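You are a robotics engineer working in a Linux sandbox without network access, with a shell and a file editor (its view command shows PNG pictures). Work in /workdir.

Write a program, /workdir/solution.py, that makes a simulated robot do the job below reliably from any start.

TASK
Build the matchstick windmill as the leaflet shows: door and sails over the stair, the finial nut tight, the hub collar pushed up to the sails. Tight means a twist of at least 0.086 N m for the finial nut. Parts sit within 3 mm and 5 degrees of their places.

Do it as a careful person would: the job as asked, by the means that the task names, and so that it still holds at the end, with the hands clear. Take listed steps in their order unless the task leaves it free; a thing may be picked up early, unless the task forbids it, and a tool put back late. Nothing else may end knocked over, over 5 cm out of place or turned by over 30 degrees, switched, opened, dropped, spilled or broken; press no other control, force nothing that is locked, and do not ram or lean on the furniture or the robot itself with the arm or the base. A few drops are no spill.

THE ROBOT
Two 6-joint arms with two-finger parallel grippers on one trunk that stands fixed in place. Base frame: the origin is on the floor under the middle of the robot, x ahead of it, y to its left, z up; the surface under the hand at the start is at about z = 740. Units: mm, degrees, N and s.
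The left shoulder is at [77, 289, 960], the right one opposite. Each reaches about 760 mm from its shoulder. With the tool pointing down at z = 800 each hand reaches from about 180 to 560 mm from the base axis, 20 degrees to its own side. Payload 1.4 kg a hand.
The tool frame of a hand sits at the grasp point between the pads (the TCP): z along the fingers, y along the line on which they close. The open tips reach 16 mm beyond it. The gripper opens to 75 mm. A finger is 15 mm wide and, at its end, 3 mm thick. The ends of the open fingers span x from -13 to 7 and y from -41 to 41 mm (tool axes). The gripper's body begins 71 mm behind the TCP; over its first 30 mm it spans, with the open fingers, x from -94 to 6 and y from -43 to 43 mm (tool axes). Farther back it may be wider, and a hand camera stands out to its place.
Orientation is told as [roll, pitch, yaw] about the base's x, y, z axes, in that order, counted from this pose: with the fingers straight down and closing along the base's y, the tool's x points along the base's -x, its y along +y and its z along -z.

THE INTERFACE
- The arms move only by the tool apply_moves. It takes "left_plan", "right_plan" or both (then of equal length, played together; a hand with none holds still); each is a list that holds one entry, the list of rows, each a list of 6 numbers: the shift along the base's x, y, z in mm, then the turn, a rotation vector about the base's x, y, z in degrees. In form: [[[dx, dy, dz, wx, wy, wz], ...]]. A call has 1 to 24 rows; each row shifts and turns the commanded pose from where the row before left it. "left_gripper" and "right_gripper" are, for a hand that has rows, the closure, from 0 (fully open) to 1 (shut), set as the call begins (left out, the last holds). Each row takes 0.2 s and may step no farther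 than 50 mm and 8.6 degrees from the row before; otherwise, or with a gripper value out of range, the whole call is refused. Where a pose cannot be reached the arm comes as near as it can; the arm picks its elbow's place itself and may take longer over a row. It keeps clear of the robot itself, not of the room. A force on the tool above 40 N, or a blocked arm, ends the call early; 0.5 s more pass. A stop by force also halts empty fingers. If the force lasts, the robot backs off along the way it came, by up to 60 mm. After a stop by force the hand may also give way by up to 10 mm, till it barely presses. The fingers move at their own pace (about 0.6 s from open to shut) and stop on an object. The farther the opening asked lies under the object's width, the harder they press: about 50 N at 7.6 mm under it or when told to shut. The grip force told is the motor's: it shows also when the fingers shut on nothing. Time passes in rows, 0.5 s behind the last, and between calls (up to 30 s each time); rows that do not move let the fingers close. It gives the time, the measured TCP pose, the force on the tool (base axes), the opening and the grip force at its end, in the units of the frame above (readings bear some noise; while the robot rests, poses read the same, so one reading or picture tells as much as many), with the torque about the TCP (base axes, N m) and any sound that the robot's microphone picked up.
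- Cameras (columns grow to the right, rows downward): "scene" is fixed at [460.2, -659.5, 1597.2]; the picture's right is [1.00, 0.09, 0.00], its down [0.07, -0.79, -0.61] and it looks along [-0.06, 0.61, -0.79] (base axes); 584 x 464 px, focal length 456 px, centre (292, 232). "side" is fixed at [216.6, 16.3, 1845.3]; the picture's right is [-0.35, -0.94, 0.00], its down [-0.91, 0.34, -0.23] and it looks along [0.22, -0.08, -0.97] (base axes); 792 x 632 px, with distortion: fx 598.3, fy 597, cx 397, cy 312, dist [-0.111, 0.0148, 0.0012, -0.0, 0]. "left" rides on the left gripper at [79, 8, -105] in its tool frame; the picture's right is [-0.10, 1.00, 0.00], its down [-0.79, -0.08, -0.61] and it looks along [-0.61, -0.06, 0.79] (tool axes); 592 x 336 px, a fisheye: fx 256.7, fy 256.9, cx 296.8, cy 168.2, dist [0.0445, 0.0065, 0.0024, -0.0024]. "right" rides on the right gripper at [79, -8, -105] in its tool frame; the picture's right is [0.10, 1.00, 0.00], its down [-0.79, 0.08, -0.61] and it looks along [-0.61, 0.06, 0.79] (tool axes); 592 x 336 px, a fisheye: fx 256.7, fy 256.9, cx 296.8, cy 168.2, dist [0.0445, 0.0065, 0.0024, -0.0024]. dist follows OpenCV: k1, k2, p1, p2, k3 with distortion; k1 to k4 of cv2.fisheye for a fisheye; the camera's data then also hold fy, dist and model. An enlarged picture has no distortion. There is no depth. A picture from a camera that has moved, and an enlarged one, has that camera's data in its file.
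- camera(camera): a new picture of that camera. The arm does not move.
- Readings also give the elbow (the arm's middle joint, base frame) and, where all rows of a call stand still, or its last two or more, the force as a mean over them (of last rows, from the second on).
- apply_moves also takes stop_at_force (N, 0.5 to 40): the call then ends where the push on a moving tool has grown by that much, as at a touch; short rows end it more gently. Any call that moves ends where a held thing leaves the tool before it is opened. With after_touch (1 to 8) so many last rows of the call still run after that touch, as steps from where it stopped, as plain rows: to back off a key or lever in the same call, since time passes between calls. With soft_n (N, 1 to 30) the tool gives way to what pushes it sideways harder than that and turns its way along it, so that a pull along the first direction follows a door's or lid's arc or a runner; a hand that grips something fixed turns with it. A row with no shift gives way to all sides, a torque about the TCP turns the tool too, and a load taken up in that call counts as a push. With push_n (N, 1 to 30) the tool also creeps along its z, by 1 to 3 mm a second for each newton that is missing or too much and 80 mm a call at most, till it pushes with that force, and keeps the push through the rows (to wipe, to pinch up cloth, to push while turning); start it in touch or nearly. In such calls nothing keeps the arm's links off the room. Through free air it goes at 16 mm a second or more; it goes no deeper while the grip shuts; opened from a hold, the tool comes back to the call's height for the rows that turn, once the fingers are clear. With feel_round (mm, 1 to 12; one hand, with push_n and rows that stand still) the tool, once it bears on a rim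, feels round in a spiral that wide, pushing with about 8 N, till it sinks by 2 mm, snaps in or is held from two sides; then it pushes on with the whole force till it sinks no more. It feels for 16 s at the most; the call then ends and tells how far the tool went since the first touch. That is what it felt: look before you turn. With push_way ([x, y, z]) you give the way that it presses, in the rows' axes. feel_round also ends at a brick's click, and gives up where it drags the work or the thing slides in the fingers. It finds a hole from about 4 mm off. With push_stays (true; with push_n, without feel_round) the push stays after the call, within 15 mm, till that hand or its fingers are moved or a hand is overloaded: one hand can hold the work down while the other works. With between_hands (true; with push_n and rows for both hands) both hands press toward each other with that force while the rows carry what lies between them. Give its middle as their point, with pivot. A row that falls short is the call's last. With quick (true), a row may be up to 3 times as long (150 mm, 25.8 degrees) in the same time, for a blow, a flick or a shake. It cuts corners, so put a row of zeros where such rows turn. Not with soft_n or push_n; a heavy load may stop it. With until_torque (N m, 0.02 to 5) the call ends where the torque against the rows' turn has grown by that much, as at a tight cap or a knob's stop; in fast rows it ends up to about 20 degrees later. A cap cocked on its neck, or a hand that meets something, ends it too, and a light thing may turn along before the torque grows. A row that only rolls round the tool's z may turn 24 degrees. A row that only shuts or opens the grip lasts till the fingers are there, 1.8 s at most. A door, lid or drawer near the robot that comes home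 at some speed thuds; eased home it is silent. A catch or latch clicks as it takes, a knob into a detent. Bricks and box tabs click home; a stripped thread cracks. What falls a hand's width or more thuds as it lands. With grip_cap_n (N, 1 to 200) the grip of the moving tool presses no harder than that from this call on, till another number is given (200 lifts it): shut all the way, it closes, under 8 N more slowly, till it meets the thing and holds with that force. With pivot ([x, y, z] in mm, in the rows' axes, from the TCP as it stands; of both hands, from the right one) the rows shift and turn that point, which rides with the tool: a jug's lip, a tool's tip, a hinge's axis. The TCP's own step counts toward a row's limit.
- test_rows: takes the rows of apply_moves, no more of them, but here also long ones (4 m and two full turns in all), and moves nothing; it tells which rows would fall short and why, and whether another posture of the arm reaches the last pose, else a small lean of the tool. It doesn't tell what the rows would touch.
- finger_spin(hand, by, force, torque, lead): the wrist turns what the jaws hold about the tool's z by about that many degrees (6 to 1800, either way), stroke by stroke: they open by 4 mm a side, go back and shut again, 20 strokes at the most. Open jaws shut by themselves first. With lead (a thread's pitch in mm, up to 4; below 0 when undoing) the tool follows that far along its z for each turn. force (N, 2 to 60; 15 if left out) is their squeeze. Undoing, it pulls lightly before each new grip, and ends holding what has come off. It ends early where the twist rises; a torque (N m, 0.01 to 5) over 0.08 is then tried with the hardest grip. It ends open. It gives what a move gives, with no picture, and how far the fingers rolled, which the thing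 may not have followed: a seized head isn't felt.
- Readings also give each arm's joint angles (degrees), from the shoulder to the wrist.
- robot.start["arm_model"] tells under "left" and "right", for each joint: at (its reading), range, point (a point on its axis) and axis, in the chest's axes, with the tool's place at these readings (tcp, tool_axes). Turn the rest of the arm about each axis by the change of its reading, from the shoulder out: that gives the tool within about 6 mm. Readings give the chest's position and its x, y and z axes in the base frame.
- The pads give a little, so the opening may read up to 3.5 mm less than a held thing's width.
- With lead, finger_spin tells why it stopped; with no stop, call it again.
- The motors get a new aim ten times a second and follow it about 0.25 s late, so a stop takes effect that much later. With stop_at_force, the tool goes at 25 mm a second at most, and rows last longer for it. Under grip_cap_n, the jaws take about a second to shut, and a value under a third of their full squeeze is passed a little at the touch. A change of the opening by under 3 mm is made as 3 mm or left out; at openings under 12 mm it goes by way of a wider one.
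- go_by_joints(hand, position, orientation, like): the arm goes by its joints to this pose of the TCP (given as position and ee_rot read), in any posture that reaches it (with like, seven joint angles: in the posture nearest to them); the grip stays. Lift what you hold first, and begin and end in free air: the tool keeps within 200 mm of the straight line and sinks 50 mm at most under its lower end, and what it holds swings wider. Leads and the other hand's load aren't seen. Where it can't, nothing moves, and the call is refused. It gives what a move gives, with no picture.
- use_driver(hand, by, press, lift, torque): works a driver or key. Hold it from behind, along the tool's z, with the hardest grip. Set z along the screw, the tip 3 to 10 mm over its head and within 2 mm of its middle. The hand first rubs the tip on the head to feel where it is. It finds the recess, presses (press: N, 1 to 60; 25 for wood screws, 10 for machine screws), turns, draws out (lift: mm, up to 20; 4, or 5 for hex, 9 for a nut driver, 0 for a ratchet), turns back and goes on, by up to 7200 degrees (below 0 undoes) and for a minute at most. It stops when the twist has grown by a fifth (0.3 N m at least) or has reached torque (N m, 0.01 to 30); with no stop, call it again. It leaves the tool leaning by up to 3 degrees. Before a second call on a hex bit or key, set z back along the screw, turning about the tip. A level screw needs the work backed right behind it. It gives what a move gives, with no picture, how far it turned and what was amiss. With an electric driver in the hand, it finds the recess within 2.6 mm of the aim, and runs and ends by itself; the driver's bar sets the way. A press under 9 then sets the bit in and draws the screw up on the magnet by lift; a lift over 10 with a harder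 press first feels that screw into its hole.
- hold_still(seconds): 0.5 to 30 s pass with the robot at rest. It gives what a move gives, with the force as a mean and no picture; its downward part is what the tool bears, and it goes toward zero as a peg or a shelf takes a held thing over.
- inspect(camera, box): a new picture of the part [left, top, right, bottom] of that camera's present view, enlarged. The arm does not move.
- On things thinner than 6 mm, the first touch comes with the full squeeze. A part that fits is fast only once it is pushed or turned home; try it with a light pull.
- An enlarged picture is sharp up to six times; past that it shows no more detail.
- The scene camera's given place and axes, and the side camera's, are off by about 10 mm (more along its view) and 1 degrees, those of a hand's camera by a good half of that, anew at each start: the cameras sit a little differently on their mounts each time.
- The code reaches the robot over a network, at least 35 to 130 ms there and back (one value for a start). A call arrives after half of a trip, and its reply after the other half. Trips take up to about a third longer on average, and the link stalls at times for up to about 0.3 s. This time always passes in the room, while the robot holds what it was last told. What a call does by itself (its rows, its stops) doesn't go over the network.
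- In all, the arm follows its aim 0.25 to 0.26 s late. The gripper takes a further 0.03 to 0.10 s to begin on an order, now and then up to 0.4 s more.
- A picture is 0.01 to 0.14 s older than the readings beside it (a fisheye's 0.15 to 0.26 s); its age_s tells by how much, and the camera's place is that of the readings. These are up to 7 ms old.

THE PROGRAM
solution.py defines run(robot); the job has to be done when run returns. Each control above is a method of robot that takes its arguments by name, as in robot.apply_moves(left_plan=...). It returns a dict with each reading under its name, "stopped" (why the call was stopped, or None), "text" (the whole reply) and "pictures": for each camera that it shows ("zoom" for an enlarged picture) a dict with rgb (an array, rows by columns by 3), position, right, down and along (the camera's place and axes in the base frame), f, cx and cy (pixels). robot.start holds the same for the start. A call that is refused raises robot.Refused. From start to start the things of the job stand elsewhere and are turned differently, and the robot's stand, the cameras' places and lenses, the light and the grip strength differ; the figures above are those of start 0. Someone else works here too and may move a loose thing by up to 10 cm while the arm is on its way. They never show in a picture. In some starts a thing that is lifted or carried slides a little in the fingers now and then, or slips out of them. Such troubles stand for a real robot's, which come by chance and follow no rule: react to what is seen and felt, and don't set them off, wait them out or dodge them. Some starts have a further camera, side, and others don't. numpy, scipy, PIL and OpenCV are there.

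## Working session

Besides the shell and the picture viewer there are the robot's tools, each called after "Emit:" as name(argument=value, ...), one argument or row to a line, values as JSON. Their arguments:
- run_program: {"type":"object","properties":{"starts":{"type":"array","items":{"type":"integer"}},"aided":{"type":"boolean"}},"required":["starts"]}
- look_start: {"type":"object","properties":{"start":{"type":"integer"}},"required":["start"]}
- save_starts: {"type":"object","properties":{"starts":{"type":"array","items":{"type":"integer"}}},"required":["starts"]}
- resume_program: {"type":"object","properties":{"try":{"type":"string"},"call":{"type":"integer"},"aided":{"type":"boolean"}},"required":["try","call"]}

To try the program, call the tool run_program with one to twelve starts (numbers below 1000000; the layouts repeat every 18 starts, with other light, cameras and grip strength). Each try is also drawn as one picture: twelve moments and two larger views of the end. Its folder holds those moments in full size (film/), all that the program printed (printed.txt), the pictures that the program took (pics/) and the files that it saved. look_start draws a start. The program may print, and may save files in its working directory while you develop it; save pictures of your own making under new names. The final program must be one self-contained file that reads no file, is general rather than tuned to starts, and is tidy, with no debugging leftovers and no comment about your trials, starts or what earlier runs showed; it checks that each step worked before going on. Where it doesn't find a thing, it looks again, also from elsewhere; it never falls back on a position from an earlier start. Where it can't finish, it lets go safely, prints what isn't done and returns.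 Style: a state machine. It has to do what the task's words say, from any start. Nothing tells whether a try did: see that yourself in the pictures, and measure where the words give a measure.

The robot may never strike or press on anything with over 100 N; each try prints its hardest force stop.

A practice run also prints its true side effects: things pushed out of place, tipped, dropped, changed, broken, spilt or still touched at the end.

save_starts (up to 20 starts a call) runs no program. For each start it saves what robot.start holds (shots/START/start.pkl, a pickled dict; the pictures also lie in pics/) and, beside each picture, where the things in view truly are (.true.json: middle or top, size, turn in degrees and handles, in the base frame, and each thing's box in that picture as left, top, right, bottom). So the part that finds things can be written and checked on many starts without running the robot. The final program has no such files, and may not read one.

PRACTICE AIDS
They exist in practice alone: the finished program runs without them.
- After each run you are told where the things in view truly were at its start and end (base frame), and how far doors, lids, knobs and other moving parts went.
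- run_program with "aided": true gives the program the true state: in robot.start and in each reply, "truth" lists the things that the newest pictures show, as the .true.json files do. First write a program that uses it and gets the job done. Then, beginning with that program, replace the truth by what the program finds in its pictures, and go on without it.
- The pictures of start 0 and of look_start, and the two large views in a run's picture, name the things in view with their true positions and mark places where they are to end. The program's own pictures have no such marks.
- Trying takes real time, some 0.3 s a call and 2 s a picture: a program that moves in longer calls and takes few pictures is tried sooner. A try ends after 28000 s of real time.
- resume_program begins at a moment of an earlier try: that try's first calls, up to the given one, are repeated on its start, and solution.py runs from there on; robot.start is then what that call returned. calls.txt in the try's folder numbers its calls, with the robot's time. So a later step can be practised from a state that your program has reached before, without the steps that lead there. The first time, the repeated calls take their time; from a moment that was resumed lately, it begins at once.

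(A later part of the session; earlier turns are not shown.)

```bash
cd /workdir && cat src/g_hand.py src/i_parts.py
```

```text
from f_space import *

# ----------------------------------------------------------------------------
# A hand: its moves against the joints' friction, its grip and its camera
# ----------------------------------------------------------------------------

FULL_OPENING = 75.0
# For each joint: its dead band by friction, the run-up that it needs, and how its stops scatter.
FRICTION = np.radians([0.35, 1.15, 0.7, 0.65, 0.65, 0.6])
RUN_UP = np.radians([0.6, 1.0, 1.0, 1.2, 0.9, 1.0])
SCATTER = np.radians([0.12, 0.35, 0.35, 0.17, 0.1, 0.2])
# How far it trails its command when it creeps down or up, and what share of a row's step comes on top.
TRAIL = np.radians([[-0.37, -0.62, -0.88, -0.68, -0.62, -0.48], [0.33, 0.72, 0.68, 0.48, 0.55, 0.48]])
DRAG = np.array([0.05, 0.45, 0.1, 0.4, 0.35, 0.35])


class Trouble(Exception):
    """A step did not work."""


class NoWay(Trouble):
    """An arm cannot get to a pose."""


class Stopped(Trouble):
    """A move ended early."""


class Load:
    """A part in a hand: the grasp that was meant, and the part's pose in the tool's frame."""

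    def __init__(self, part, grasp, at):
        self.part, self.grasp, self.pose = part, grasp, at


@functools.lru_cache(200)
def gripper_shape(side, opening):
    """Each side has a shape of its own, by which its gripper is told from the other."""
    return Shape(finger_solids(opening) + [PALM], 3, traced=4)


def camera_pose(picture):
    u, _, v = np.linalg.svd(np.c_[picture["right"], picture["down"], picture["along"]])
    return pose(u @ v, picture["position"])


class Hand:
    """One arm with its gripper and camera. Poses are true ones unless they are called read."""

    def __init__(self, robot, name):
        self.robot, self.name, self.side = robot, name, SIDES[name]
        self.model, self.play = ArmModel(self.side), np.zeros(6)
        self.read(robot.start)
        self.command, self.in_step = self.q.copy(), True
        self.trail = TRAIL.copy()
        self.lens = robot.start["pictures"][name]
        self.read_mount = inv(self.reading) @ camera_pose(self.lens)
        self.mount_error, self.mount_known = np.eye(4), False
        rgb = self.lens["rgb"].reshape(-1, 3) + 1.0
        rgb = rgb[rgb.max(1) > np.percentile(rgb.max(1), 35)]
        self.gain = 1 / np.median(rgb / rgb.mean(1, keepdims=True), 0)
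        self.load = None

    def read(self, reply):
        angles = Rotation.from_euler("xyz", reply[f"{self.name}_ee_rot"], degrees=True)
        self.reading = pose(angles.as_matrix() @ DOWN, reply[f"{self.name}_position"])
        self.q = inverse(self.side, self.reading)
        self.opening = reply[f"{self.name}_grip_width"]
        self.force = np.array(reply[f"{self.name}_ft_force"])
        self.reply = reply

    @property
    def tool(self):
        return self.model.true(self.q, self.play)

    @property
    def mount(self):
        return self.mount_error @ self.read_mount

    def bearing(self, point):
        """The heading from the shoulder toward a point."""
        return np.arctan2(*(point - shoulder(self.side))[1::-1])

    def gripper(self):
        return Body(gripper_shape(self.side, round(self.opening * 4) / 4), self.tool)

    def arm(self, q=None):
        """The beam and the arm's links, from the shoulder out."""
        stand, frames = self.model.ends(self.model.x)[0], links(self.side, self.q if q is None else q)
        return [Body(BEAM, stand @ shift(BEAM_MIDDLE))] + [Body(s, stand @ frames[k]) for k, s in LINK_SHAPES.items()]

    def outline(self):
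        return [self.gripper()] + self.arm()[1:]

    # Moves

    def run(self, commands, **options):
        """Plays a list of joint commands, split where one is too long for a row."""
        steps = []
        for before, command in itertools.pairwise([self.command, *commands]):
            steps.extend(joint_line(self.side, before, command, 48))
        for first in range(0, len(steps), 24):
            chunk, before = np.array(steps[first:first + 24]), self.q
            tools = forward(self.side, np.vstack([self.command, chunk]))
            rows = gaps(tools[:-1], tools[1:]) / np.r_[1, 1, 1, DEG, DEG, DEG]
            self.read(self.robot.apply_moves(**{f"{self.name}_plan": [rows.tolist()]}, **options))
            self.command = chunk[-1]
            self.track_backlash(before, chunk)
            if self.reply["stopped"]:
                self.command = self.q.copy()
                raise Stopped(f"the {self.name} arm was stopped: {self.reply['stopped']}")
            if "out of reach" in self.reply["text"]:
                self.reset()
                raise NoWay(f"the {self.name} arm fell short")

    def reset(self):
        """Sets the commanded pose outright, after a call that has left it somewhere near the hand."""
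        self.command, before = self.q.copy(), self.q
        angles = Rotation.from_matrix(self.reading[:3, :3] @ DOWN).as_euler("xyz", degrees=True)
        try:
            self.read(self.robot.go_by_joints(hand=self.name, position=self.reading[:3, 3].tolist(),
                                              orientation=angles.tolist(), like=self.reply[f"{self.name}_joint angles"]))
            self.in_step = True
        except self.robot.Refused:
            self.in_step = False
        self.track_backlash(before, [self.command])

    def track_backlash(self, before, commands):
        motor = [before]
        for command in commands:
            motor.append(np.clip(motor[-1], command - self.trail[1], command - self.trail[0]))
        steps = np.diff(motor, axis=0)
        made, wanted = self.q - before, motor[-1] - before
        one_way = np.abs(steps).sum(0) < np.abs(wanted) + 0.1 * DEG
        for step in np.where(one_way, made / len(steps), steps):
            self.play = np.clip(self.play + step / ArmModel.BACKLASH, -1, 1)

    def follow(self, path, **options):
        """Goes through joint readings, leading each joint by as much as it trails."""
        way, run, commands = np.zeros(6), np.zeros(6), []
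        for step, q in zip(np.diff([self.q, *path], axis=0), path):
            way, run = np.clip(way + step / (0.25 * FRICTION), -1, 1), np.where(run * step < 0, 0, run) + step
            drag = DRAG * np.clip(step, -DEG, DEG)
            commands.append(q + self.trail.mean(0) + way * np.diff(self.trail, axis=0)[0] / 2 + drag)
        self.run(commands, **options)
        for joint in np.flatnonzero((np.abs(run) > 2 * FRICTION) & (np.abs(step) < DEG)):
            k, trailed = int(run[joint] > 0), (self.command - self.q - drag)[joint]
            self.trail[k, joint] += 0.08 * np.clip(trailed - self.trail[k, joint], -0.4 * DEG, 0.4 * DEG)

    def joints_along(self, tools):
        """Joint readings for a row of poses that begins where the hand is."""
        path, play = self.model.joints(tools, self.play), [self.play]
        for step in np.diff(np.vstack([self.q, path]), axis=0):
            play.append(np.clip(play[-1] + step / ArmModel.BACKLASH, -1, 1))
        return self.model.joints(tools, np.array(play[1:]))

    def glide(self, tool, step=6.0, creep=4.0):
        """Goes straight to a pose, by step mm a row and, over the last creep mm, by one."""
        way = gap(self.tool, tool)
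        near = moved(self.tool, way * max(1 - creep / (norm(way[:3]) + 1e-6), 0))
        self.follow(self.joints_along(np.vstack([straight(self.tool, near, step), straight(near, tool, 1.1)])))

    def peck(self, point, spot, way, beyond):
        """Carries a point of the tool through a spot and some way beyond, by turning one joint alone."""
        driver, rate, rest = self.line_up(point, spot, way)
        command, length = rest.copy(), (spot - apply(self.tool, point)) @ way + beyond
        command[driver] = self.q[driver] + rate * length + np.sign(rate) * FRICTION[driver] * 1.3
        self.run([*np.linspace(rest, command, 5), command])

    def line_up(self, point, spot, way, tolerance=0.45):
        """Sets two joints so that a turn of a third carries a point of the tool through a spot.

        A joint cannot make a small step, for it sticks and then slips; so it takes a run-up, from
        the side away from the work, until it happens to stop in the right place. Gives the third
        joint and its turn for a millimetre along way.
        """
        slopes = jacobian(self.side, self.q, apply(self.tool, point))[:3].T
        driver = int(np.argmax(np.abs(unit(slopes) @ way) - 0.1 * (norm(slopes) < 300) - (norm(slopes) < 120)))
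        pair = list(max(itertools.combinations(np.delete(np.arange(5), driver), 2), key=lambda two: abs(
            np.linalg.det(unit(slopes[[driver, *two]]))) / (norm(slopes) * SCATTER)[list(two)].sum()))
        sides = np.where(slopes @ way > 0, 1.0, -1.0)
        rest, lead = self.q.copy(), FRICTION * 1.25
        for attempt in range(14):
            turns = np.zeros(6)
            for _ in range(2):
                reached = apply(self.model.true(self.q + turns, self.play), point)
                turns[[driver] + pair] += np.linalg.solve(slopes[[driver] + pair].T, spot - reached)
            across = (slopes - np.outer(slopes @ way / (slopes[driver] @ way), slopes[driver])) * turns[:, None]
            if norm(across.sum(0)) < tolerance * (1 + attempt / 14):
                break
            moving = [j for j in pair if norm(across[j]) > 0.6 * tolerance] or pair
            play = np.where(np.isin(np.arange(6), moving), sides, self.play)
            wanted = self.q + turns + ArmModel.BACKLASH * (play - self.play)
            back, fore = rest.copy(), rest.copy()
            back[moving] = (wanted - sides * (RUN_UP + FRICTION))[moving]
            fore[moving] = (wanted + sides * lead)[moving]
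            self.run([back, back, back, fore, fore])
            self.play[moving] = sides[moving]
            lead[moving] += 0.6 * (sides * (wanted - self.q))[moving]
            rest[moving] = (self.q + 0.3 * sides * FRICTION)[moving]
        return driver, 1 / (slopes[driver] @ way), rest

    def grip(self, opening, **options):
        closure = float(np.clip(1 - opening / FULL_OPENING, 0, 1))
        self.run([self.command], **{f"{self.name}_gripper": closure}, **options)

    def squeeze(self, force):
        self.grip(0, grip_cap_n=force)
        if self.reply[f"{self.name}_grasp_force"] < 0.6 * force:
            self.run([self.command] * 3)

    def back_off(self, distance):
        self.glide(self.tool @ shift(0, 0, -distance))

    # The camera

    def picture(self, point, radius):
        """An enlarged view of a ball in the room."""
        lens, local = self.lens, apply(inv(self.tool @ self.mount), point)
        off = np.arctan2(norm(local[:2]), local[2])
        off *= 1 + sum(k * off ** (2 * n + 2) for n, k in enumerate(lens["dist"]))
        middle = unit(local[:2]) * off * lens["f"] + [lens["cx"], lens["cy"]]
        size = np.array(lens["rgb"].shape[1::-1])
        half = np.clip(np.arctan2(radius, norm(local)) * lens["f"], 50, size[1] / 2)
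        middle = np.clip(middle, half, size - half)
        frame = np.r_[middle - half, middle + half].round().astype(int).tolist()
        picture = self.robot.inspect(camera=self.name, box=frame)["pictures"]["zoom"]
        mount = self.mount_error @ inv(self.reading) @ camera_pose(picture)
        mount[:3, 3] = self.mount[:3, 3]
        return View(picture, self.tool, mount, point, self.gain, [self.gripper(), *self.arm()[:3]])
from h_scene import *

# ----------------------------------------------------------------------------
# The parts: how each can rest, how it can be held, and where it goes
# ----------------------------------------------------------------------------


def turns_about(axis, count):
    return list(pose(turn(axis, np.arange(count) * 2 * np.pi / count)))


ANYWHERE = (-200, 200)
LIFT = 34.0             # how far a part is lifted straight up
HOVER = 12.0            # how far a part waits before it meets its parent


class Grip:
    """Two faces that lie across y, and the turns that give the part's like pairs of faces.

    The pads should cover the faces, which span xs and zs, about the point best. The finger tips
    keep a margin inside x_room and z_room, on the sides that they point toward, and the fingers
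    keep off the spans in the_way. They may open wider than the faces by any of spares.
    """

    def __init__(self, width, xs, zs, best, x_room=ANYWHERE, z_room=ANYWHERE, turns=(np.eye(4),),
                 margins=(4, 2.5), cost=0, the_way=((0, 0), (0, 0)), spares=(16, 10, 6)):
        self.width, self.spans, self.best = width, np.array([xs, zs], float), np.array(best, float)
        self.room, self.turns, self.margins, self.cost = np.array([x_room, z_room]), turns, margins, cost
        self.the_way, self.spares = the_way, spares

    def placements(self):
        """For each way the fingers can point, the best tool poses and their costs."""
        def lattice(spans, step):
            return np.stack(np.meshgrid(*(np.arange(low + step / 2, high, step) for low, high in spans)),
                            -1).reshape(-1, 2)

        def under_finger(points):
            across, along = np.moveaxis(points, -1, 0)
            return (along < 0) & (along > -26) & (across < 6) & (across > 0.8 * along - 6.9)

        near = np.clip(self.spans, self.best[:, None] - 16, self.best[:, None] + 16)
        face, tips = lattice(near, 1.5), lattice(self.best[:, None] + [-12, 12], 1)
        obstacle = lattice(self.the_way, 0.5)
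        for sign, angle in itertools.product((1, -1), range(0, 360, 10)):
            rot = aligning(Y, sign * Y) @ turn(Y, angle * DEG)
            axes = rot[::2, ::2]
            covered, blocked = (under_finger((points - tips[:, None]) @ axes) for points in (face, obstacle))
            count = covered.sum(1) + 1e-6
            cost = 9 * np.exp(-count * 1.5 ** 2 / 60) + norm(covered @ face / count[:, None] - self.best) / 2.5
            corners = tips[:, None] + np.outer([-6.9, 6], axes[:, 0])
            inside = np.c_[corners.min(1) - self.room[:, 0], self.room[:, 1] - corners.max(1)]
            inside = inside[:, np.r_[-axes[:, 1], axes[:, 1]] > -0.1].min(1) - 100 * blocked.any(1)
            for k in {np.where(inside >= margin, cost, np.inf).argmin() for margin in self.margins}:
                if inside[k] >= min(self.margins) and count[k] * 1.5 ** 2 > 26:
                    tip = np.array([tips[k, 0], 0, tips[k, 1]])
                    yield pose(rot, tip - rot @ (0, 0, FINGER[0][0])), self.cost + cost[k]


class Grasp:
    """The tool's pose in a part's frame, the width it closes on, and how much less it is liked."""

    def __init__(self, tool, width, cost, openings):
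        self.tool, self.width, self.cost, self.openings = tool, width, cost, openings


class Part(Body):
    """A part of the kit. It goes along way, over the last depth mm, to its seat on its parent.

    Its mouth has to pass a tight place on its guide gate mm before the seat, and is then turned on
    by twist. From catch mm beyond the gate it stays on by itself. Once let go, it may fall short of
    its seat by leeway mm, which is more where a later step takes it home.
    """

    def __init__(self, name, solids, symmetries, grips, parent, seat, depth, way=-Z):
        super().__init__(Shape(solids), None)
        self.name, self.symmetries, self.grips = name, symmetries, grips
        self.parent, self.seat, self.depth, self.way = parent, seat, depth, way
        self.mouth, self.gate, self.twist = way * (self.shape.corners @ way).max(), depth, 0.0
        self.level = abs(way[2]) < 0.5
        self.guide, self.catch, self.leeway = parent, 3.5 if self.level else 2, 1.8
        self.holder, self.least_tilt = None, 15 * DEG
        self.sighting, self.last_place, self.shunned = None, None, []
        self.in_holder = self.handled = self.built = False
        self.skin = Skin(self.shape)
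        shares = np.bincount(self.skin.sample_materials, minlength=STEEL)[:STEEL]
        self.colour = np.argmax(shares * np.where(np.arange(STEEL) == WOOD, 0.25, 1))
        self.showiness = self.skin.areas.mean() * np.mean(self.skin.materials < STEEL) * (2 + (self.colour != WOOD))
        self.rests = self.find_rests()
        self.ups = np.array([(rest @ s)[2, :3] for rest, _ in self.rests for s in symmetries])
        self.lookalikes = self.find_lookalikes()
        self.grasps = self.find_grasps()

    def find_rests(self):
        """The unlike ways to lie on a plane at height 0, each with the tilt that it can stand."""
        hulls = [ConvexHull(corners) for corners, material in self.shape.solids if material != DARK]
        mass = np.average([h.points.mean(0) for h in hulls], 0, [h.volume for h in hulls])
        corners, rests = np.vstack([h.points for h in hulls]), []
        for *down, offset in np.unique(ConvexHull(corners).equations.round(4), axis=0):
            rest = pose(aligning(down, -Z), (0, 0, -offset))
            rest[:2, 3] = -apply(rest, self.shape.centre)[:2]
            points, middle = apply(rest, corners), apply(rest, mass)
            foot = ConvexHull(points[points[:, 2] < 0.3, :2], qhull_options="QJ").equations
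            tilt = np.arctan2(-(foot[:, :2] @ middle[:2] + foot[:, 2]).max(), middle[2])
            alike = any((s[:3, :3] @ down) @ other[2, :3] < -0.98 for s in self.symmetries for other, _ in rests)
            if tilt > 5 * DEG and not alike:
                rests.append((rest, tilt))
        return sorted(rests, key=lambda r: -r[0][2, 2] - r[1] / 10)

    def find_lookalikes(self):
        """The turns that are no symmetries and yet leave the part looking much the same."""
        corners = max(self.shape.solids, key=lambda solid: ConvexHull(solid[0]).volume)[0]
        middles = [(corners.min(0) + corners.max(0)) / 2, self.shape.centre]
        found = [np.eye(4)]
        for axis, eighths in itertools.product((Z, X, Y), range(1, 8)):
            turns = [about(middle, turn(axis, eighths * 45 * DEG)) for middle in middles]
            offs = [np.abs(self.shape.distance(apply(turned, self.skin.samples))).mean() for turned in turns]
            turned = turns[np.argmin(offs)]
            if min(offs) < 0.085 * self.shape.radius and all(self.apart(turned, other)[1] > 20 for other in found):
                found.append(turned)
        return found[1:]

    def apart(self, a, b):
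        """By how many mm and degrees two poses differ, symmetries aside."""
        cosine = (np.einsum("sij,ij->s", np.array(self.symmetries)[:, :3, :3], a[:3, :3].T @ b[:3, :3]).max() - 1) / 2
        return norm(apply(a, self.shape.centre) - apply(b, self.shape.centre)), np.arccos(np.clip(cosine, -1, 1)) / DEG

    def turned(self, poses, vectors):
        """A stack of poses, each turned about the part's middle by a rotation vector."""
        centres = apply(poses, self.shape.centre[None])[:, 0]
        rots = Rotation.from_rotvec(vectors).as_matrix() @ poses[:, :3, :3]
        return pose(rots, centres - rots @ self.shape.centre)

    def find_grasps(self):
        """All ways to put the pads on the gripping places without the hand meeting the part."""
        grasps, itself = [], [Body(self.shape, np.eye(4))]
        for grip in self.grips:
            tools, costs = (np.array(a) for a in zip(*grip.placements()))

            def fits(opening, backs, room):
                balls, ways = gripper_balls(opening), [grip.turns[0] @ tools @ shift(0, 0, -back) for back in backs]
                return np.min([clearance(apply(way, balls[:, :3]), balls[:, 3], itself, 3) for way in ways], 0) > room

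            openings = [min(grip.width + spare, FULL_OPENING) for spare in grip.spares]
            opened = np.transpose([fits(opening, (0, 8, 16, 28), 0.25) for opening in openings])
            for k in np.flatnonzero(fits(grip.width + 2.5, (0,), 0.1) & opened.any(1)):
                wide = list(itertools.compress(openings, opened[k]))
                grasps += [Grasp(turned @ tools[k], grip.width, costs[k], wide) for turned in grip.turns]
        return grasps

    def forget(self):
        if self.pose is not None:
            self.last_place = self.centre
        self.pose, self.sighting, self.in_holder, self.built = None, None, False, False

    def goal(self, short=0.0):
        """The pose that falls short of the seat by so much."""
        return self.parent.pose @ shift(-short * self.way) @ self.seat

    def place(self):
        """The pose in a mill that is built without any play."""
        return (self.parent.place() if isinstance(self.parent, Part) else self.parent.pose) @ self.seat

    def miss(self, at):
        """How far a pose falls short of the seat, and how far its mouth lies beside the way there."""
        off = (apply(at, self.mouth) - apply(self.goal(), self.mouth)) @ self.parent.pose[:3, :3]
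        return -off @ self.way, norm(np.cross(off, self.way))

    def skew(self):
        """The motion by which the guide is off its seat on the parent."""
        return np.eye(4) if self.guide is self.parent else self.guide.pose @ inv(self.guide.goal())

    def entered(self, at):
        """How far the mouth has got beyond the gate."""
        return self.gate - self.miss(inv(self.skew()) @ at)[0]

    def is_caught(self):
        return self.pose is not None and self.is_at_seat(self.pose) and self.entered(self.pose) > self.catch

    def is_seated(self):
        return self.is_caught() and self.miss(self.pose)[0] < self.leeway

    def is_at_seat(self, at):
        """Whether a pose lies on the last stretch of the way to the seat."""
        short, aside = self.miss(at) if self.guide.built else (np.inf, np.inf)
        return -6 < short < self.depth + 6 and aside < 8

    def lift(self, at):
        """The motion that takes the part from a pose into free air: off its seat, or else straight up."""
        if self.is_at_seat(at):
            return self.goal(self.depth + HOVER) @ inv(self.goal(self.miss(at)[0]))
        return shift(LIFT * Z)


def make_parts(ground):
    """The parts in the leaflet's order."""
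    once, square, eighths = turns_about(Z, 1), turns_about(Z, 4), turns_about(Z, 8)[:4]

    def by_peg(z, cost):
        return Grip(16, (-8, 8), (z, z + 10), (0, z + 5), z_room=(z, 200), turns=square[:2], cost=cost)

    def by_wall(width):
        half = 0.207 * width
        return Grip(width - 2, (-half, half), (0, 30), (0, 18), (-half - 4, half + 4), (0, 200), eighths, (8,))

    def tier(name, width, band, parent, height):
        return Part(name, tier_solids(width, band), square, [by_wall(width), by_peg(30, 3)],
                    parent, shift(0, 0, height), 11)

    def sail(name, colour, seat, depth):
        blades = [end @ pose(turn(Z, 90 * DEG)) for end in turns_about(X, 2)]
        grips = [Grip(5, (21.3, 65.9), (-11.8, 11.8), (y, 0), (18, 200), (-11.8, 11.8), blades, (4,), cost)
                 for y, cost in ((35, 0), (52, 1))]
        grips.append(Grip(23.5, (-3.5, 3.5), (-11.7, 11.7), (0, 0), (-3.5, 3.5), turns=[pose(turn(X, 90 * DEG))],
                          margins=(1.5, -0.6), cost=3))
        grips.append(Grip(23.5, (-3.5, 3.5), (2, 11.7), (0, 7), (-3.5, 3.5), turns=turns_about(X, 2),
                          margins=(-0.6,), cost=8, the_way=((-3, 3), (-2.75, 2.75)), spares=(6,)))
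        part = Part(name, sail_solids(colour), [a @ b for a in turns_about(X, 2) for b in turns_about(Z, 2)],
                    grips, head, shaft.seat @ seat, depth, X)
        part.lookalikes += [shift(0, -10.6, 0), shift(0, 10.6, 0)]
        return part

    stair = Part("stair", stair_solids(), once, [Grip(24, (-4, 16), (0, 13), (7, 7), z_room=(0, 200), margins=(4, 2))],
                 ground, shift(-38, 0, 12), 7)
    door = Part("door tier", door_tier_solids(), once, [by_wall(60), by_peg(30, 3)], ground, shift(TOWER_ON_GROUND), 11)
    wide = tier("wide tier", 55, RED, door, 30)
    by_boss = Grip(49, (-10, 10), (5, 18), (0, 12), z_room=(5, 200), turns=eighths)
    gallery = Part("gallery", gallery_solids(), square, [by_boss, by_peg(18, 2)], wide, shift(0, 0, 30), 11)
    medium = tier("medium tier", 49, BLUE, gallery, 18)
    narrow = tier("narrow tier", 44, GREEN, medium, 30)
    by_sides = Grip(40, (-30, 45), (0, 26), (2, 15), z_room=(0, 200), margins=(6,))
    by_top = Grip(15, (-7.5, 7.5), (26, 34), (0, 30), z_room=(26, 200), turns=square[1:2], margins=(1.5,), cost=5)
    by_height = Grip(26, (12, 45), (-20, 20), (22, 0), z_room=(-20, 20), turns=[pose(turn(X, 90 * DEG), (0, 0, 13))],
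                     margins=(6,), cost=2, the_way=((-10, 10), (-10, 10)))
    head = Part("head", head_solids(), once, [by_sides, by_top, by_height], narrow, shift(0, 0, 30), 11)
    roof = Part("roof", roof_solids(), square,
                [Grip(44, (-22, 22), (0, 9), (0, 5), z_room=(0, 200), turns=square[:2], margins=(0.4,))],
                head, shift(0, 0, 26), 31.5)
    by_rim = Grip(17.8, (-3.5, 3.5), (0, 12), (0, 6), (-8.9, 8.9), (-1, 200), turns_about(Z, 24)[:12], (3,))
    nut = Part("finial nut", nut_solids(), turns_about(Z, 24), [by_rim], head, shift(0, 0, 48), 9.5)
    by_faces = [Grip(5, (-7.5, 26.5), (18, 46), best, z_room=(13, 200), margins=(6,), cost=cost)
                for best, cost in (((4, 31), 0), ((13, 37), 2))]
    by_edges = Grip(34, (-2.5, 2.5), (27, 39), (0, 33), (-2.5, 2.5), turns=[pose(turn(Z, 90 * DEG), (9.5, 0, 0))],
                    margins=(-0.3,), cost=6)
    vane = Part("tail vane", vane_solids(), once, by_faces + [by_edges], head, shift(33.5, 0, 13), 13)
    by_block = Grip(16, (-16, 0), (-8, 8), (-8, 0), (-200, 0), (-8, 8), turns_about(X, 4)[:2])
    shaft = Part("wind shaft", shaft_solids(), turns_about(X, 4), [by_block], head, shift(-30, 0, 15.4), 19, X)
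    red = sail("red sail", RED, shift(-19.5, 0, 0), 29.5)
    blue = sail("blue sail", BLUE, pose(turn(X, 90 * DEG), (-26.5, 0, 0)), 22.5)
    by_flats = Grip(22, (-6, 6), (-4.6, 4.6), (0, 0), (-6, 6), (-11, 11), turns_about(X, 8)[:4], (3, 2))
    collar = Part("hub collar", collar_solids(), [a @ b for a in turns_about(X, 4) for b in turns_about(Z, 2)],
                  [by_flats], head, shaft.seat @ shift(-36, 0, 0), 15.5, X)
    nut.least_tilt = vane.least_tilt = 7 * DEG
    roof.gate, vane.catch, shaft.catch = 22.5, 5, 10
    nut.twist, nut.catch, nut.leeway = -70 * DEG, 1.5, 8
    shaft.leeway = red.leeway = blue.leeway = 3
    red.guide = blue.guide = collar.guide = shaft
    vane.holder, blue.holder = shift(60, -365, 0), pose(turn(X, 90 * DEG), (-100, -275, 66))
    return [stair, door, wide, gallery, medium, narrow, head, roof, nut, vane, shaft, red, blue, collar]
```

```bash
cd /workdir && cat src/d_kit.py dev/exp.py dev/x42.py
```

```text
from c_shapes import *

# ----------------------------------------------------------------------------
# The kit. Each part is described as it stands in the finished mill, whose front faces -x.
# ----------------------------------------------------------------------------

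BOARD_SIZE, BOARD_THICKNESS = np.array([300.0, 840.0]), 12.0
GROUND_SIZE = np.array([136.0, 116.0, 12.0])


def peg(z, width=16.0, height=11.0, at=(0, 0)):
    return stack(4, [(z, width), (z + height - 1, width), (z + height, width - 2)], WOOD, at)


def socket(width=16.5, at=(0, 0)):
    return stack(4, [(-0.1, width), (1, width)], DARK, at)


def panel(low, high, width, zs, material, quarter=0):
    """A thin panel on a wall of a tier that tapers from width low to width high."""
    corners = [(-(low + (high - low) * z / 30) / 2 - depth, y, z)
               for y in (-width / 2, width / 2) for z in zs for depth in (0.1, -0.5)]
    return np.array(corners) @ turn(Z, quarter * 90 * DEG).T, material


def door_tier_solids():
    return [stack(8, [(0, 60), (30, 55)], BROWN), peg(30), socket(),
            panel(60, 55, 13.5, (11.3, 28.5), WHITE)]


def tier_solids(low, band):
    high, between = low - 5, low - 5 * 21.7 / 30
    return [stack(8, [(0, low), (21.7, between)], WOOD), stack(8, [(21.7, between), (30, high)], band),
            peg(30), socket()] + [panel(low, high, 6.5, (7, 17), DARK, k) for k in range(4)]


def gallery_solids():
    return [stack(8, [(0, 84), (5, 84)], BROWN), stack(8, [(5, 49), (18, 49)], BROWN), peg(18), socket()]


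def stair_solids():
    return [box((-16, 16), 24, (0, 4.2), WOOD), box((-8, 16), 24, (4.2, 8.6), WOOD),
            box((0, 16), 24, (8.6, 13), WOOD), socket(9.5, (8, 0))]


def head_solids():
    return [box((-30, 45), 40, (0, 26), WOOD), peg(26, 15, 8.6), socket(),
            stack(12, [(34.6, 5.5), (57.5, 5.5)], STEEL), box((26, 41), 5.3, (25, 26.1), DARK),
            box((-30.1, -29), 8.4, (11.2, 19.6), DARK)]


def roof_solids():
    return [stack(4, [(0, 44), (9, 44), (22, 18)], RED), box(6.5, 6.5, (21, 22.1), DARK), socket(15.5)]


def nut_solids():
    ball = [(18 + 5.2 * np.sin(a), 10.4 * np.cos(a)) for a in np.radians([-70, -35, 0, 30])]
    return [stack(20, [(0, 17.8), (12, 17.8)], BRASS), stack(12, ball + [(25.3, 1)], BRASS),
            stack(12, [(-0.1, 6), (1, 6)], DARK)]


def vane_solids():
    outline = [(-7.5, 13), (8, 13), (26.5, 27), (26.5, 53), (-7.5, 39)]
    return [(np.array([(x, y, z) for x, z in outline for y in (-2.5, 2.5)], float), WOOD),
            box(15, 5, (0, 13), WOOD)]


def shaft_solids():
    return placed(LAID, [stack(4, [(-45.5, 6), (-44.5, 8), (18, 8), (19, 6)], WOOD),
                         stack(4, [(-16, 16), (0, 16)], BROWN)])


def sail_solids(colour):
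    solids = [box(7, 23.5, 23.5, colour), box(7.2, 9.3, 9.3, DARK), box(5, 132, 4.3, colour)]
    for sign in (-1, 1):
        solids.append(box(2, (sign * 21.3, sign * 65.9), 23.6, WHITE))
        for y in np.linspace(22.4, 64.8, 5):
            solids.append(box(3.5, (sign * y - 1.2, sign * y + 1.2), 24, colour))
    return solids


def collar_solids():
    return placed(LAID, [stack(8, [(-6, 22), (6, 22)], GREEN)]) + [box(12.2, 8.4, 8.4, DARK)]


def ground_solids():
    solids = [box(*GROUND_SIZE[:2], (0, 12), GREEN), peg(12, at=(10, 0)), peg(12, 9, 7, at=(-30, 0))]
    for sign in (-1, 1):
        solids += [box((sign * 68.5, sign * 77.5), 82, (0, 8), BEECH),
                   box(96, (sign * 58.5, sign * 67.5), (0, 8), BEECH)]
    return solids


def board_solids():
    """The board with its mat, and the table round it; the origin is the middle of the mat."""
    return [box(*BOARD_SIZE, (-0.1, 0), MAT), box(*BOARD_SIZE, (-BOARD_THICKNESS, -0.1), RIM),
            box(900, 2000, (-40, -BOARD_THICKNESS), TABLE)]


def holder_solids():
    """The blocks on the board in which the sails and the vane come."""
    return [box((-109.4, -90.6), (-293.7, -256.3), (0, 26), BEECH),
            box((46, 74.4), (-374.4, -355.6), (0, 13), BEECH),
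            box((-25, -18.5), (-285, -265), (0, 11.6), BEECH),
            box((-11, -4.5), (-285, -265), (0, 11.6), BEECH)]


# A finger's sections in the tool's frame, from its tip back: z, least x, inner and outer face.
FINGER = [(16, -6.9, 0.05, 2.6), (-9.8, -27.7, 0.75, 7.0), (-45.8, -64.2, 3.8, 21.7), (-62, -64.2, 3.8, 21.7)]
PALM = box((-96, 8), 92, (-200, -58), BLACK)


def finger_solids(opening):
    return [(np.array([(x, sign * (opening / 2 + y), z) for z, back, inner, outer in pair
                       for x in (back, 6) for y in (inner, outer)]), BLACK)
            for pair in itertools.pairwise(FINGER) for sign in (-1, 1)]
import sys,os,pickle,time,re,builtins,traceback; sys.path[:0]=['/workdir/src','/workdir/dev']
from n_job import *
import truth as TR
np.set_printoptions(precision=1, suppress=True, linewidth=170)
def fmt(g): return '[%.1f %.1f %.1f|%.1f %.1f %.1f]'%(*g[:3],*(g[3:]/DEG))
KNOWN=re.compile(r'^(t:|left_|right_|chest |(left|right) joints allow)')
class G: offline=False; rec=None; log=None; job=None; t0=time.time(); stop=None; pics=True; last=None; ev=[]
def w(*a):
    if G.log is None: G.log=open('log.txt','w',buffering=1) if '/runs/' in os.getcwd() else sys.stdout
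    print(G.rec.n if G.rec else '',*a,file=G.log)
class Rec:
    def __init__(s,robot,n=0): s.robot=robot; s.n=n; s.start=robot.start; s.Refused=robot.Refused; G.rec=s
    def __getattr__(s,name):
        f=getattr(s.robot,name)
        def call(**k):
            r=f(**k); s.n+=1; s.last=r
            if not G.offline:
                os.makedirs('r',exist_ok=True); d=dict(r); d['pictures']={c:dict(p,rgb=cv2.imencode('.png',np.asarray(p['rgb']),[16,1])[1]) for c,p in r.get('pictures',{}).items()}
                pickle.dump((name,k,d),open('r/%04d.pkl'%s.n,'wb'))
                if name=='apply_moves':
                    h='left' if 'left_plan' in k else 'right'; F=np.array(r[h+'_ft_force'])
                    if norm(F)>14: w('  <force>',h,F)
            x=[l for l in r['text'].split('\n') if l.strip() and not KNOWN.match(l)]
            if name not in('inspect','camera') and (x or r['stopped']): w('  <%s> %s'%(name,' '.join(x)[:170]))
            return r
        return call
def overlay(view,bodies,others,name):
    if not G.pics or not G.rec: return
    im=view.rgb.copy(); e=Edges(view,bodies,list(others)+view.screens)
    for u in view.project(e.points): cv2.circle(im,tuple((u*8).round().astype(int)),5,(0,255,255),-1,cv2.LINE_AA,3)
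    o='/workdir/tmp/o' if G.offline else 'o'; os.makedirs(o,exist_ok=True); cv2.imwrite(o+'/%04d_%s.jpg'%(G.rec.n,name),im[::-1,::-1,::-1],[1,80])
def cams(V): return 'cam '+' '.join('%.2f/%d'%(v.fit.share,v.fit.count) for v in V)
class Done(Exception): pass
def save(job,tag):
    S=job.scene; P=job.parts
    H=[{k:v for k,v in h.__dict__.items() if k not in('robot','load','lens','reply')} for h in S.hands]
    L=[h.load and (P.index(h.load.part),h.load.grasp,h.load.pose) for h in S.hands]
    R=[{k:v for k,v in h.reply.items() if k!='pictures'} for h in S.hands]; m=job.move
    d=dict(H=H,L=L,R=R,lens=[h.lens for h in S.hands],board=S.board.pose,ground=S.ground.pose,P=[(p.pose,p.built,p.in_holder,p.last_place,p.handled) for p in P],done=job.done,n=G.rec.n,part=job.part and P.index(job.part),
           move=m and (S.hands.index(m.hand),m.grasp,(m.pick_opening,m.leave_opening),m.source,m.target,m.final))
    os.makedirs('ck',exist_ok=True)
    if not os.path.exists('ck/lens.pkl'): pickle.dump(d['lens'],open('ck/lens.pkl','wb'))
    del d['lens']; pickle.dump(d,open('ck/%04d_%s.pkl'%(G.rec.n,tag),'wb'))
class Fake:
    Refused=KeyError
    def __init__(s): s.start=pickle.load(open('/workdir/shots/0/start.pkl','rb'))
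def load(run,n,robot=None):
    import glob; f=sorted(glob.glob(f'/workdir/runs/{run}/ck/{n:04d}_*.pkl'),key=os.path.getmtime)[0]; d=pickle.load(open(f,'rb')); lens=pickle.load(open(f'/workdir/runs/{run}/ck/lens.pkl','rb'))
    job=Job(Fake()); S=job.scene; P=job.parts; rec=robot and Rec(robot,d['n']); S.robot=rec or S.robot; G.job=job
    for h,x,l,r,le in zip(S.hands,d['H'],d['L'],d['R'],lens):
        h.__dict__.update(x); h.robot=rec; h.reply=r; h.lens=le; h.load=l and Load(P[l[0]],l[1],l[2])
    S.set_board(d['board']); S.ground.pose=d['ground']; job.done=d['done']; job.part=None if d['part'] is None else P[d['part']]
    if 'survey' in job.done: S.keep_out=[S.surroundings]
    for p,x in zip(P,d['P']):
        p.pose,p.built,p.in_holder,p.last_place=x[:4]; p.handled=x[4] if len(x)>4 else p.built; p.in_holder=p.in_holder and p.pose is not None
        if p.handled: p.holder=None
    m=d['move']; job.move=m and Move(job.part,S.hands[m[0]],*m[1:])
    return job,getattr(job,f.split('_')[-1][:-4].replace('-','_'),None)
def note(kind,*a):
    S=G.job and G.job.scene
    if kind=='state':
        job,st=a; G.job=job; n=st.__name__
        if n!='choose':
            w('==',n,job.part.name if job.part else '','%.0fs'%(time.time()-G.t0)); G.last=n
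            if G.rec and not G.offline: save(job,n.replace('_','-'))
        if G.stop and G.stop(job,n): raise Done
    elif kind=='trouble':
        tb=traceback.extract_tb(a[0].__traceback__); w('!!',a[0],'<'.join(t.name for t in tb[::-1][:5])); G.ev.append('%d %s: %s'%(G.rec.n,G.last,str(a[0])[:70]))
    elif kind=='seen':
        p,s=a; w(' seen',p.name,(p.centre-S.board.pose[:3,3]) if S else '','up',p.pose[2,:3].round(2).tolist(),'s%.2f c%.1f lead %.1f n%d'%(s.share,s.colour,s.lead,len(s.evidence)))
        if S: overlay(s.evidence[0].view,[p],S.bodies([p]),'seen_'+p.name[:4])
    elif kind=='confirm':
        p,s=a; w(' confirm',fmt(gap(p.pose,s.pose)),'s%.2f c%.1f'%(s.share,s.colour),cams([s.evidence[0].view])); overlay(s.evidence[0].view,[Body(p.shape,s.pose)],S.bodies([p]),'confirm_'+p.name[:4])
    elif kind=='load':
        p,s,at,n=a; w(' load',fmt(gap(at,s.pose)),'s%.2f c%.1f n%d'%(s.share,s.colour,n),cams([e.view for e in s.evidence]))
        for k,e in enumerate(s.evidence): overlay(e.view,[Body(p.shape,s.pose)],S.bodies([p]),'load%d_'%k+p.name[:4])
    elif kind=='joint':
        p,at,F,V=a; H=[h for h in F if isinstance(h,Hand)]; f,g=F[p],F[p.parent]
        w(' joint own',fmt(gap(at,f.pose)),'%.2f'%f.share,'par',fmt(gap(p.parent.pose,g.pose)),'%.2f'%g.share,*['hand %s %.2f'%(fmt(gap(h.tool,F[h].pose)),F[h].share) for h in H],' '.join('%.1f'%F[b].share for b in F if b not in (p,p.parent,*H)))
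        B=[Body(b.gripper().shape if b in H else b.shape,x.pose) for b,x in F.items()]
        for k,v in enumerate(V):
            v=copy.copy(v); v.screens=[s for s in v.screens if s.shape not in [b.shape for b in B]]; overlay(v,B,S.standing(list(F)),'joint%d_'%k+p.name[:4])
    elif kind=='measured':
        p,st=a; R=p.parent.pose[:3,:3]; off=(apply(p.pose,p.mouth)-apply(p.skew()@p.goal(p.gate),p.mouth))@(p.skew()[:3,:3]@R); w('  rel%s'%('*' if st else ''),fmt(np.r_[off,gap(p.skew()@p.goal(),p.pose)[3:]]))
    elif kind=='mill':
        B,F,V=a; w(' mill',' '.join('%s %.1f/%.1f(%.1f)'%(p.name[:3],norm(apply(p.place(),p.shape.centre)-apply(f.pose,p.shape.centre)),p.apart(p.place(),f.pose)[1],f.share) for p,f in zip(B,F)),cams(V))
        for k,v in enumerate(V): overlay(v,[Body(p.shape,f.pose) for p,f in zip(B,F)],S.standing(B),'mill%d'%k)
    elif kind=='plan':
        pl,m=a; T=m.target@m.grasp.tool; w(' plan',''.join('LR'[h] for _,h,_ in pl.legs),'cost %.1f'%pl.cost,'w',m.grasp.width,'open',m.pick_opening,m.leave_opening,'lean %.0f'%(np.arccos(-T[2,2])/DEG),'q',(m.hand.model.joints(T)/DEG).round())
    elif kind=='bymill': a[0].expected and w(' bymill %.2f/%d'%(a[0].share,a[0].count),fmt(a[1]))
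    elif kind=='missed': w(' missed',fmt(a[0]))
    elif kind=='seat': w(' seat %.1f aside %.1f abs'%a[1:],fmt(gap(a[0].place(),a[0].pose)))
    else: w(' '+kind,*[round(float(x),1) if isinstance(x,(float,np.floating)) else x for x in a])
builtins.note=note
def start_no(): return int(re.search(r'start(\d+)',os.getcwd()).group(1))
def seed(S,i):
    T=TR.things(i); B=TR.board_of(T); Q=TR.poses(T,B,S.parts); off=S.board.pose@inv(shift(*B,752))
    for p in S.parts: p.pose=off@Q[p.name] if p.name in Q else None
def drive(robot,resume=None,stop=None,before=None):
    G.stop=stop
    try:
        if resume: job,state=load(*resume,robot)
        else: job=Job(Rec(robot)); state=None
        G.job=job
        if before: state=before(job) or state
        job.run(state)
    except Done: print('stopped at',G.last,job.part and job.part.name)
    except Exception: t=traceback.format_exc(); w(t); print(''.join(t.splitlines(True)[-5:]))
    print('calls',G.rec.n,'%.0fs'%(time.time()-G.t0))
class Replay:
    Refused=KeyError
    def __init__(s,run,n): s.run=run; s.n=n; s.start=None
    def __getattr__(s,name):
        def call(**k):
            s.n+=1; f=f'/workdir/runs/{s.run}/r/{s.n:04d}.pkl'
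            if not os.path.exists(f) or s.n>G.until: raise Done
            nm,kk,d=pickle.load(open(f,'rb'))
            if nm!=name: print('diverged at',s.n,nm,name); raise Done
            for p in d['pictures'].values(): p['rgb']=cv2.imdecode(p['rgb'],1)
            return d
        return call
def replay(run,n,until=1e9,state=None,stop=None):
    """runs the job offline from checkpoint n on the recorded replies"""
    G.offline=True; G.until=until; G.stop=stop; job,st=load(run,n,Replay(run,n))
    try: job.run(getattr(job,state) if state else st)
    except Done: pass
    return job
from exp import *
def accuracy(hand,base,rng):
    for creep in (4,0.01,4,0.01):
        E=[]
        for k in range(10):
            T=shift(rng.uniform(-1,1,3)*[6,3,4])@base; hand.glide(T,3,creep); E.append(apply(hand.tool,(0,0,10))-apply(T,(0,0,10)))
        E=np.array(E); w('ACC',creep,'mean',E.mean(0),'rms',np.sqrt((E**2).mean(0)))
def trial(job,hand,kind):
    W=job.worker; p=hand.load.part; S=job.scene
    yaw=lambda: S.twist(-gap(p.parent.place(),p.parent.pose)[5])
    hand.glide(p.skew()@W.hold_at(hand,p.depth+5),3); W.measure(hand)
    at=lambda beyond,up: shift(up*Z)@p.skew()@W.hold_at(hand,p.gate-beyond)
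    if kind=='peck':
        gate,way=p.skew()@p.goal(p.gate-0.3),(p.skew()@p.parent.pose)[:3,:3]@p.way
        hand.peck(apply(hand.load.pose,p.mouth),apply(gate,p.mouth)+Z,way,4.5); hand.glide(at(4,-0.5),2)
    elif kind=='high':
        hand.glide(at(-4,3),2); hand.glide(at(4,3),2); hand.glide(at(4,-1),2)
    else: hand.glide(at(5,1),2)
    r=apply(hand.tool@hand.load.pose,p.mouth)-apply(p.skew()@p.goal(p.gate),p.mouth)
    given=W.measure(hand,strained=True); e=p.entered(p.pose); out='TRIAL %s read %s entered %.1f given %.1f'%(kind,r,e,given)
    if e<2:
        hand.glide(at(4,-2.5),2); given=W.measure(hand,strained=True); e=p.entered(p.pose); out+=' | down %.1f %.1f'%(e,given)
    if e>1.2:
        for k in range(3):
            short=p.miss(p.pose)[0]
            if short<1: break
            hand.glide(yaw()@shift((1.2+0.3*given)*Z)@W.hold_at(hand,max(short-7,-0.5)),3); given=W.measure(hand,strained=True); out+=' | push %.1f %.1f'%(p.miss(p.pose)[0],given)
    w(out)
def go(robot,run,n,kinds,acc=True):
    job,_=load(run,n,robot); hand=next(h for h in job.scene.hands if h.load); rng=np.random.default_rng(1)
    for h in job.scene.hands: h.trail=TRAIL.copy()
    if acc: accuracy(hand,job.worker.hold_at(hand,hand.load.part.depth+16),rng)
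    for kind in kinds:
        try: trial(job,hand,kind)
        except Trouble as t: w('TRIAL',kind,'!!',t)
```

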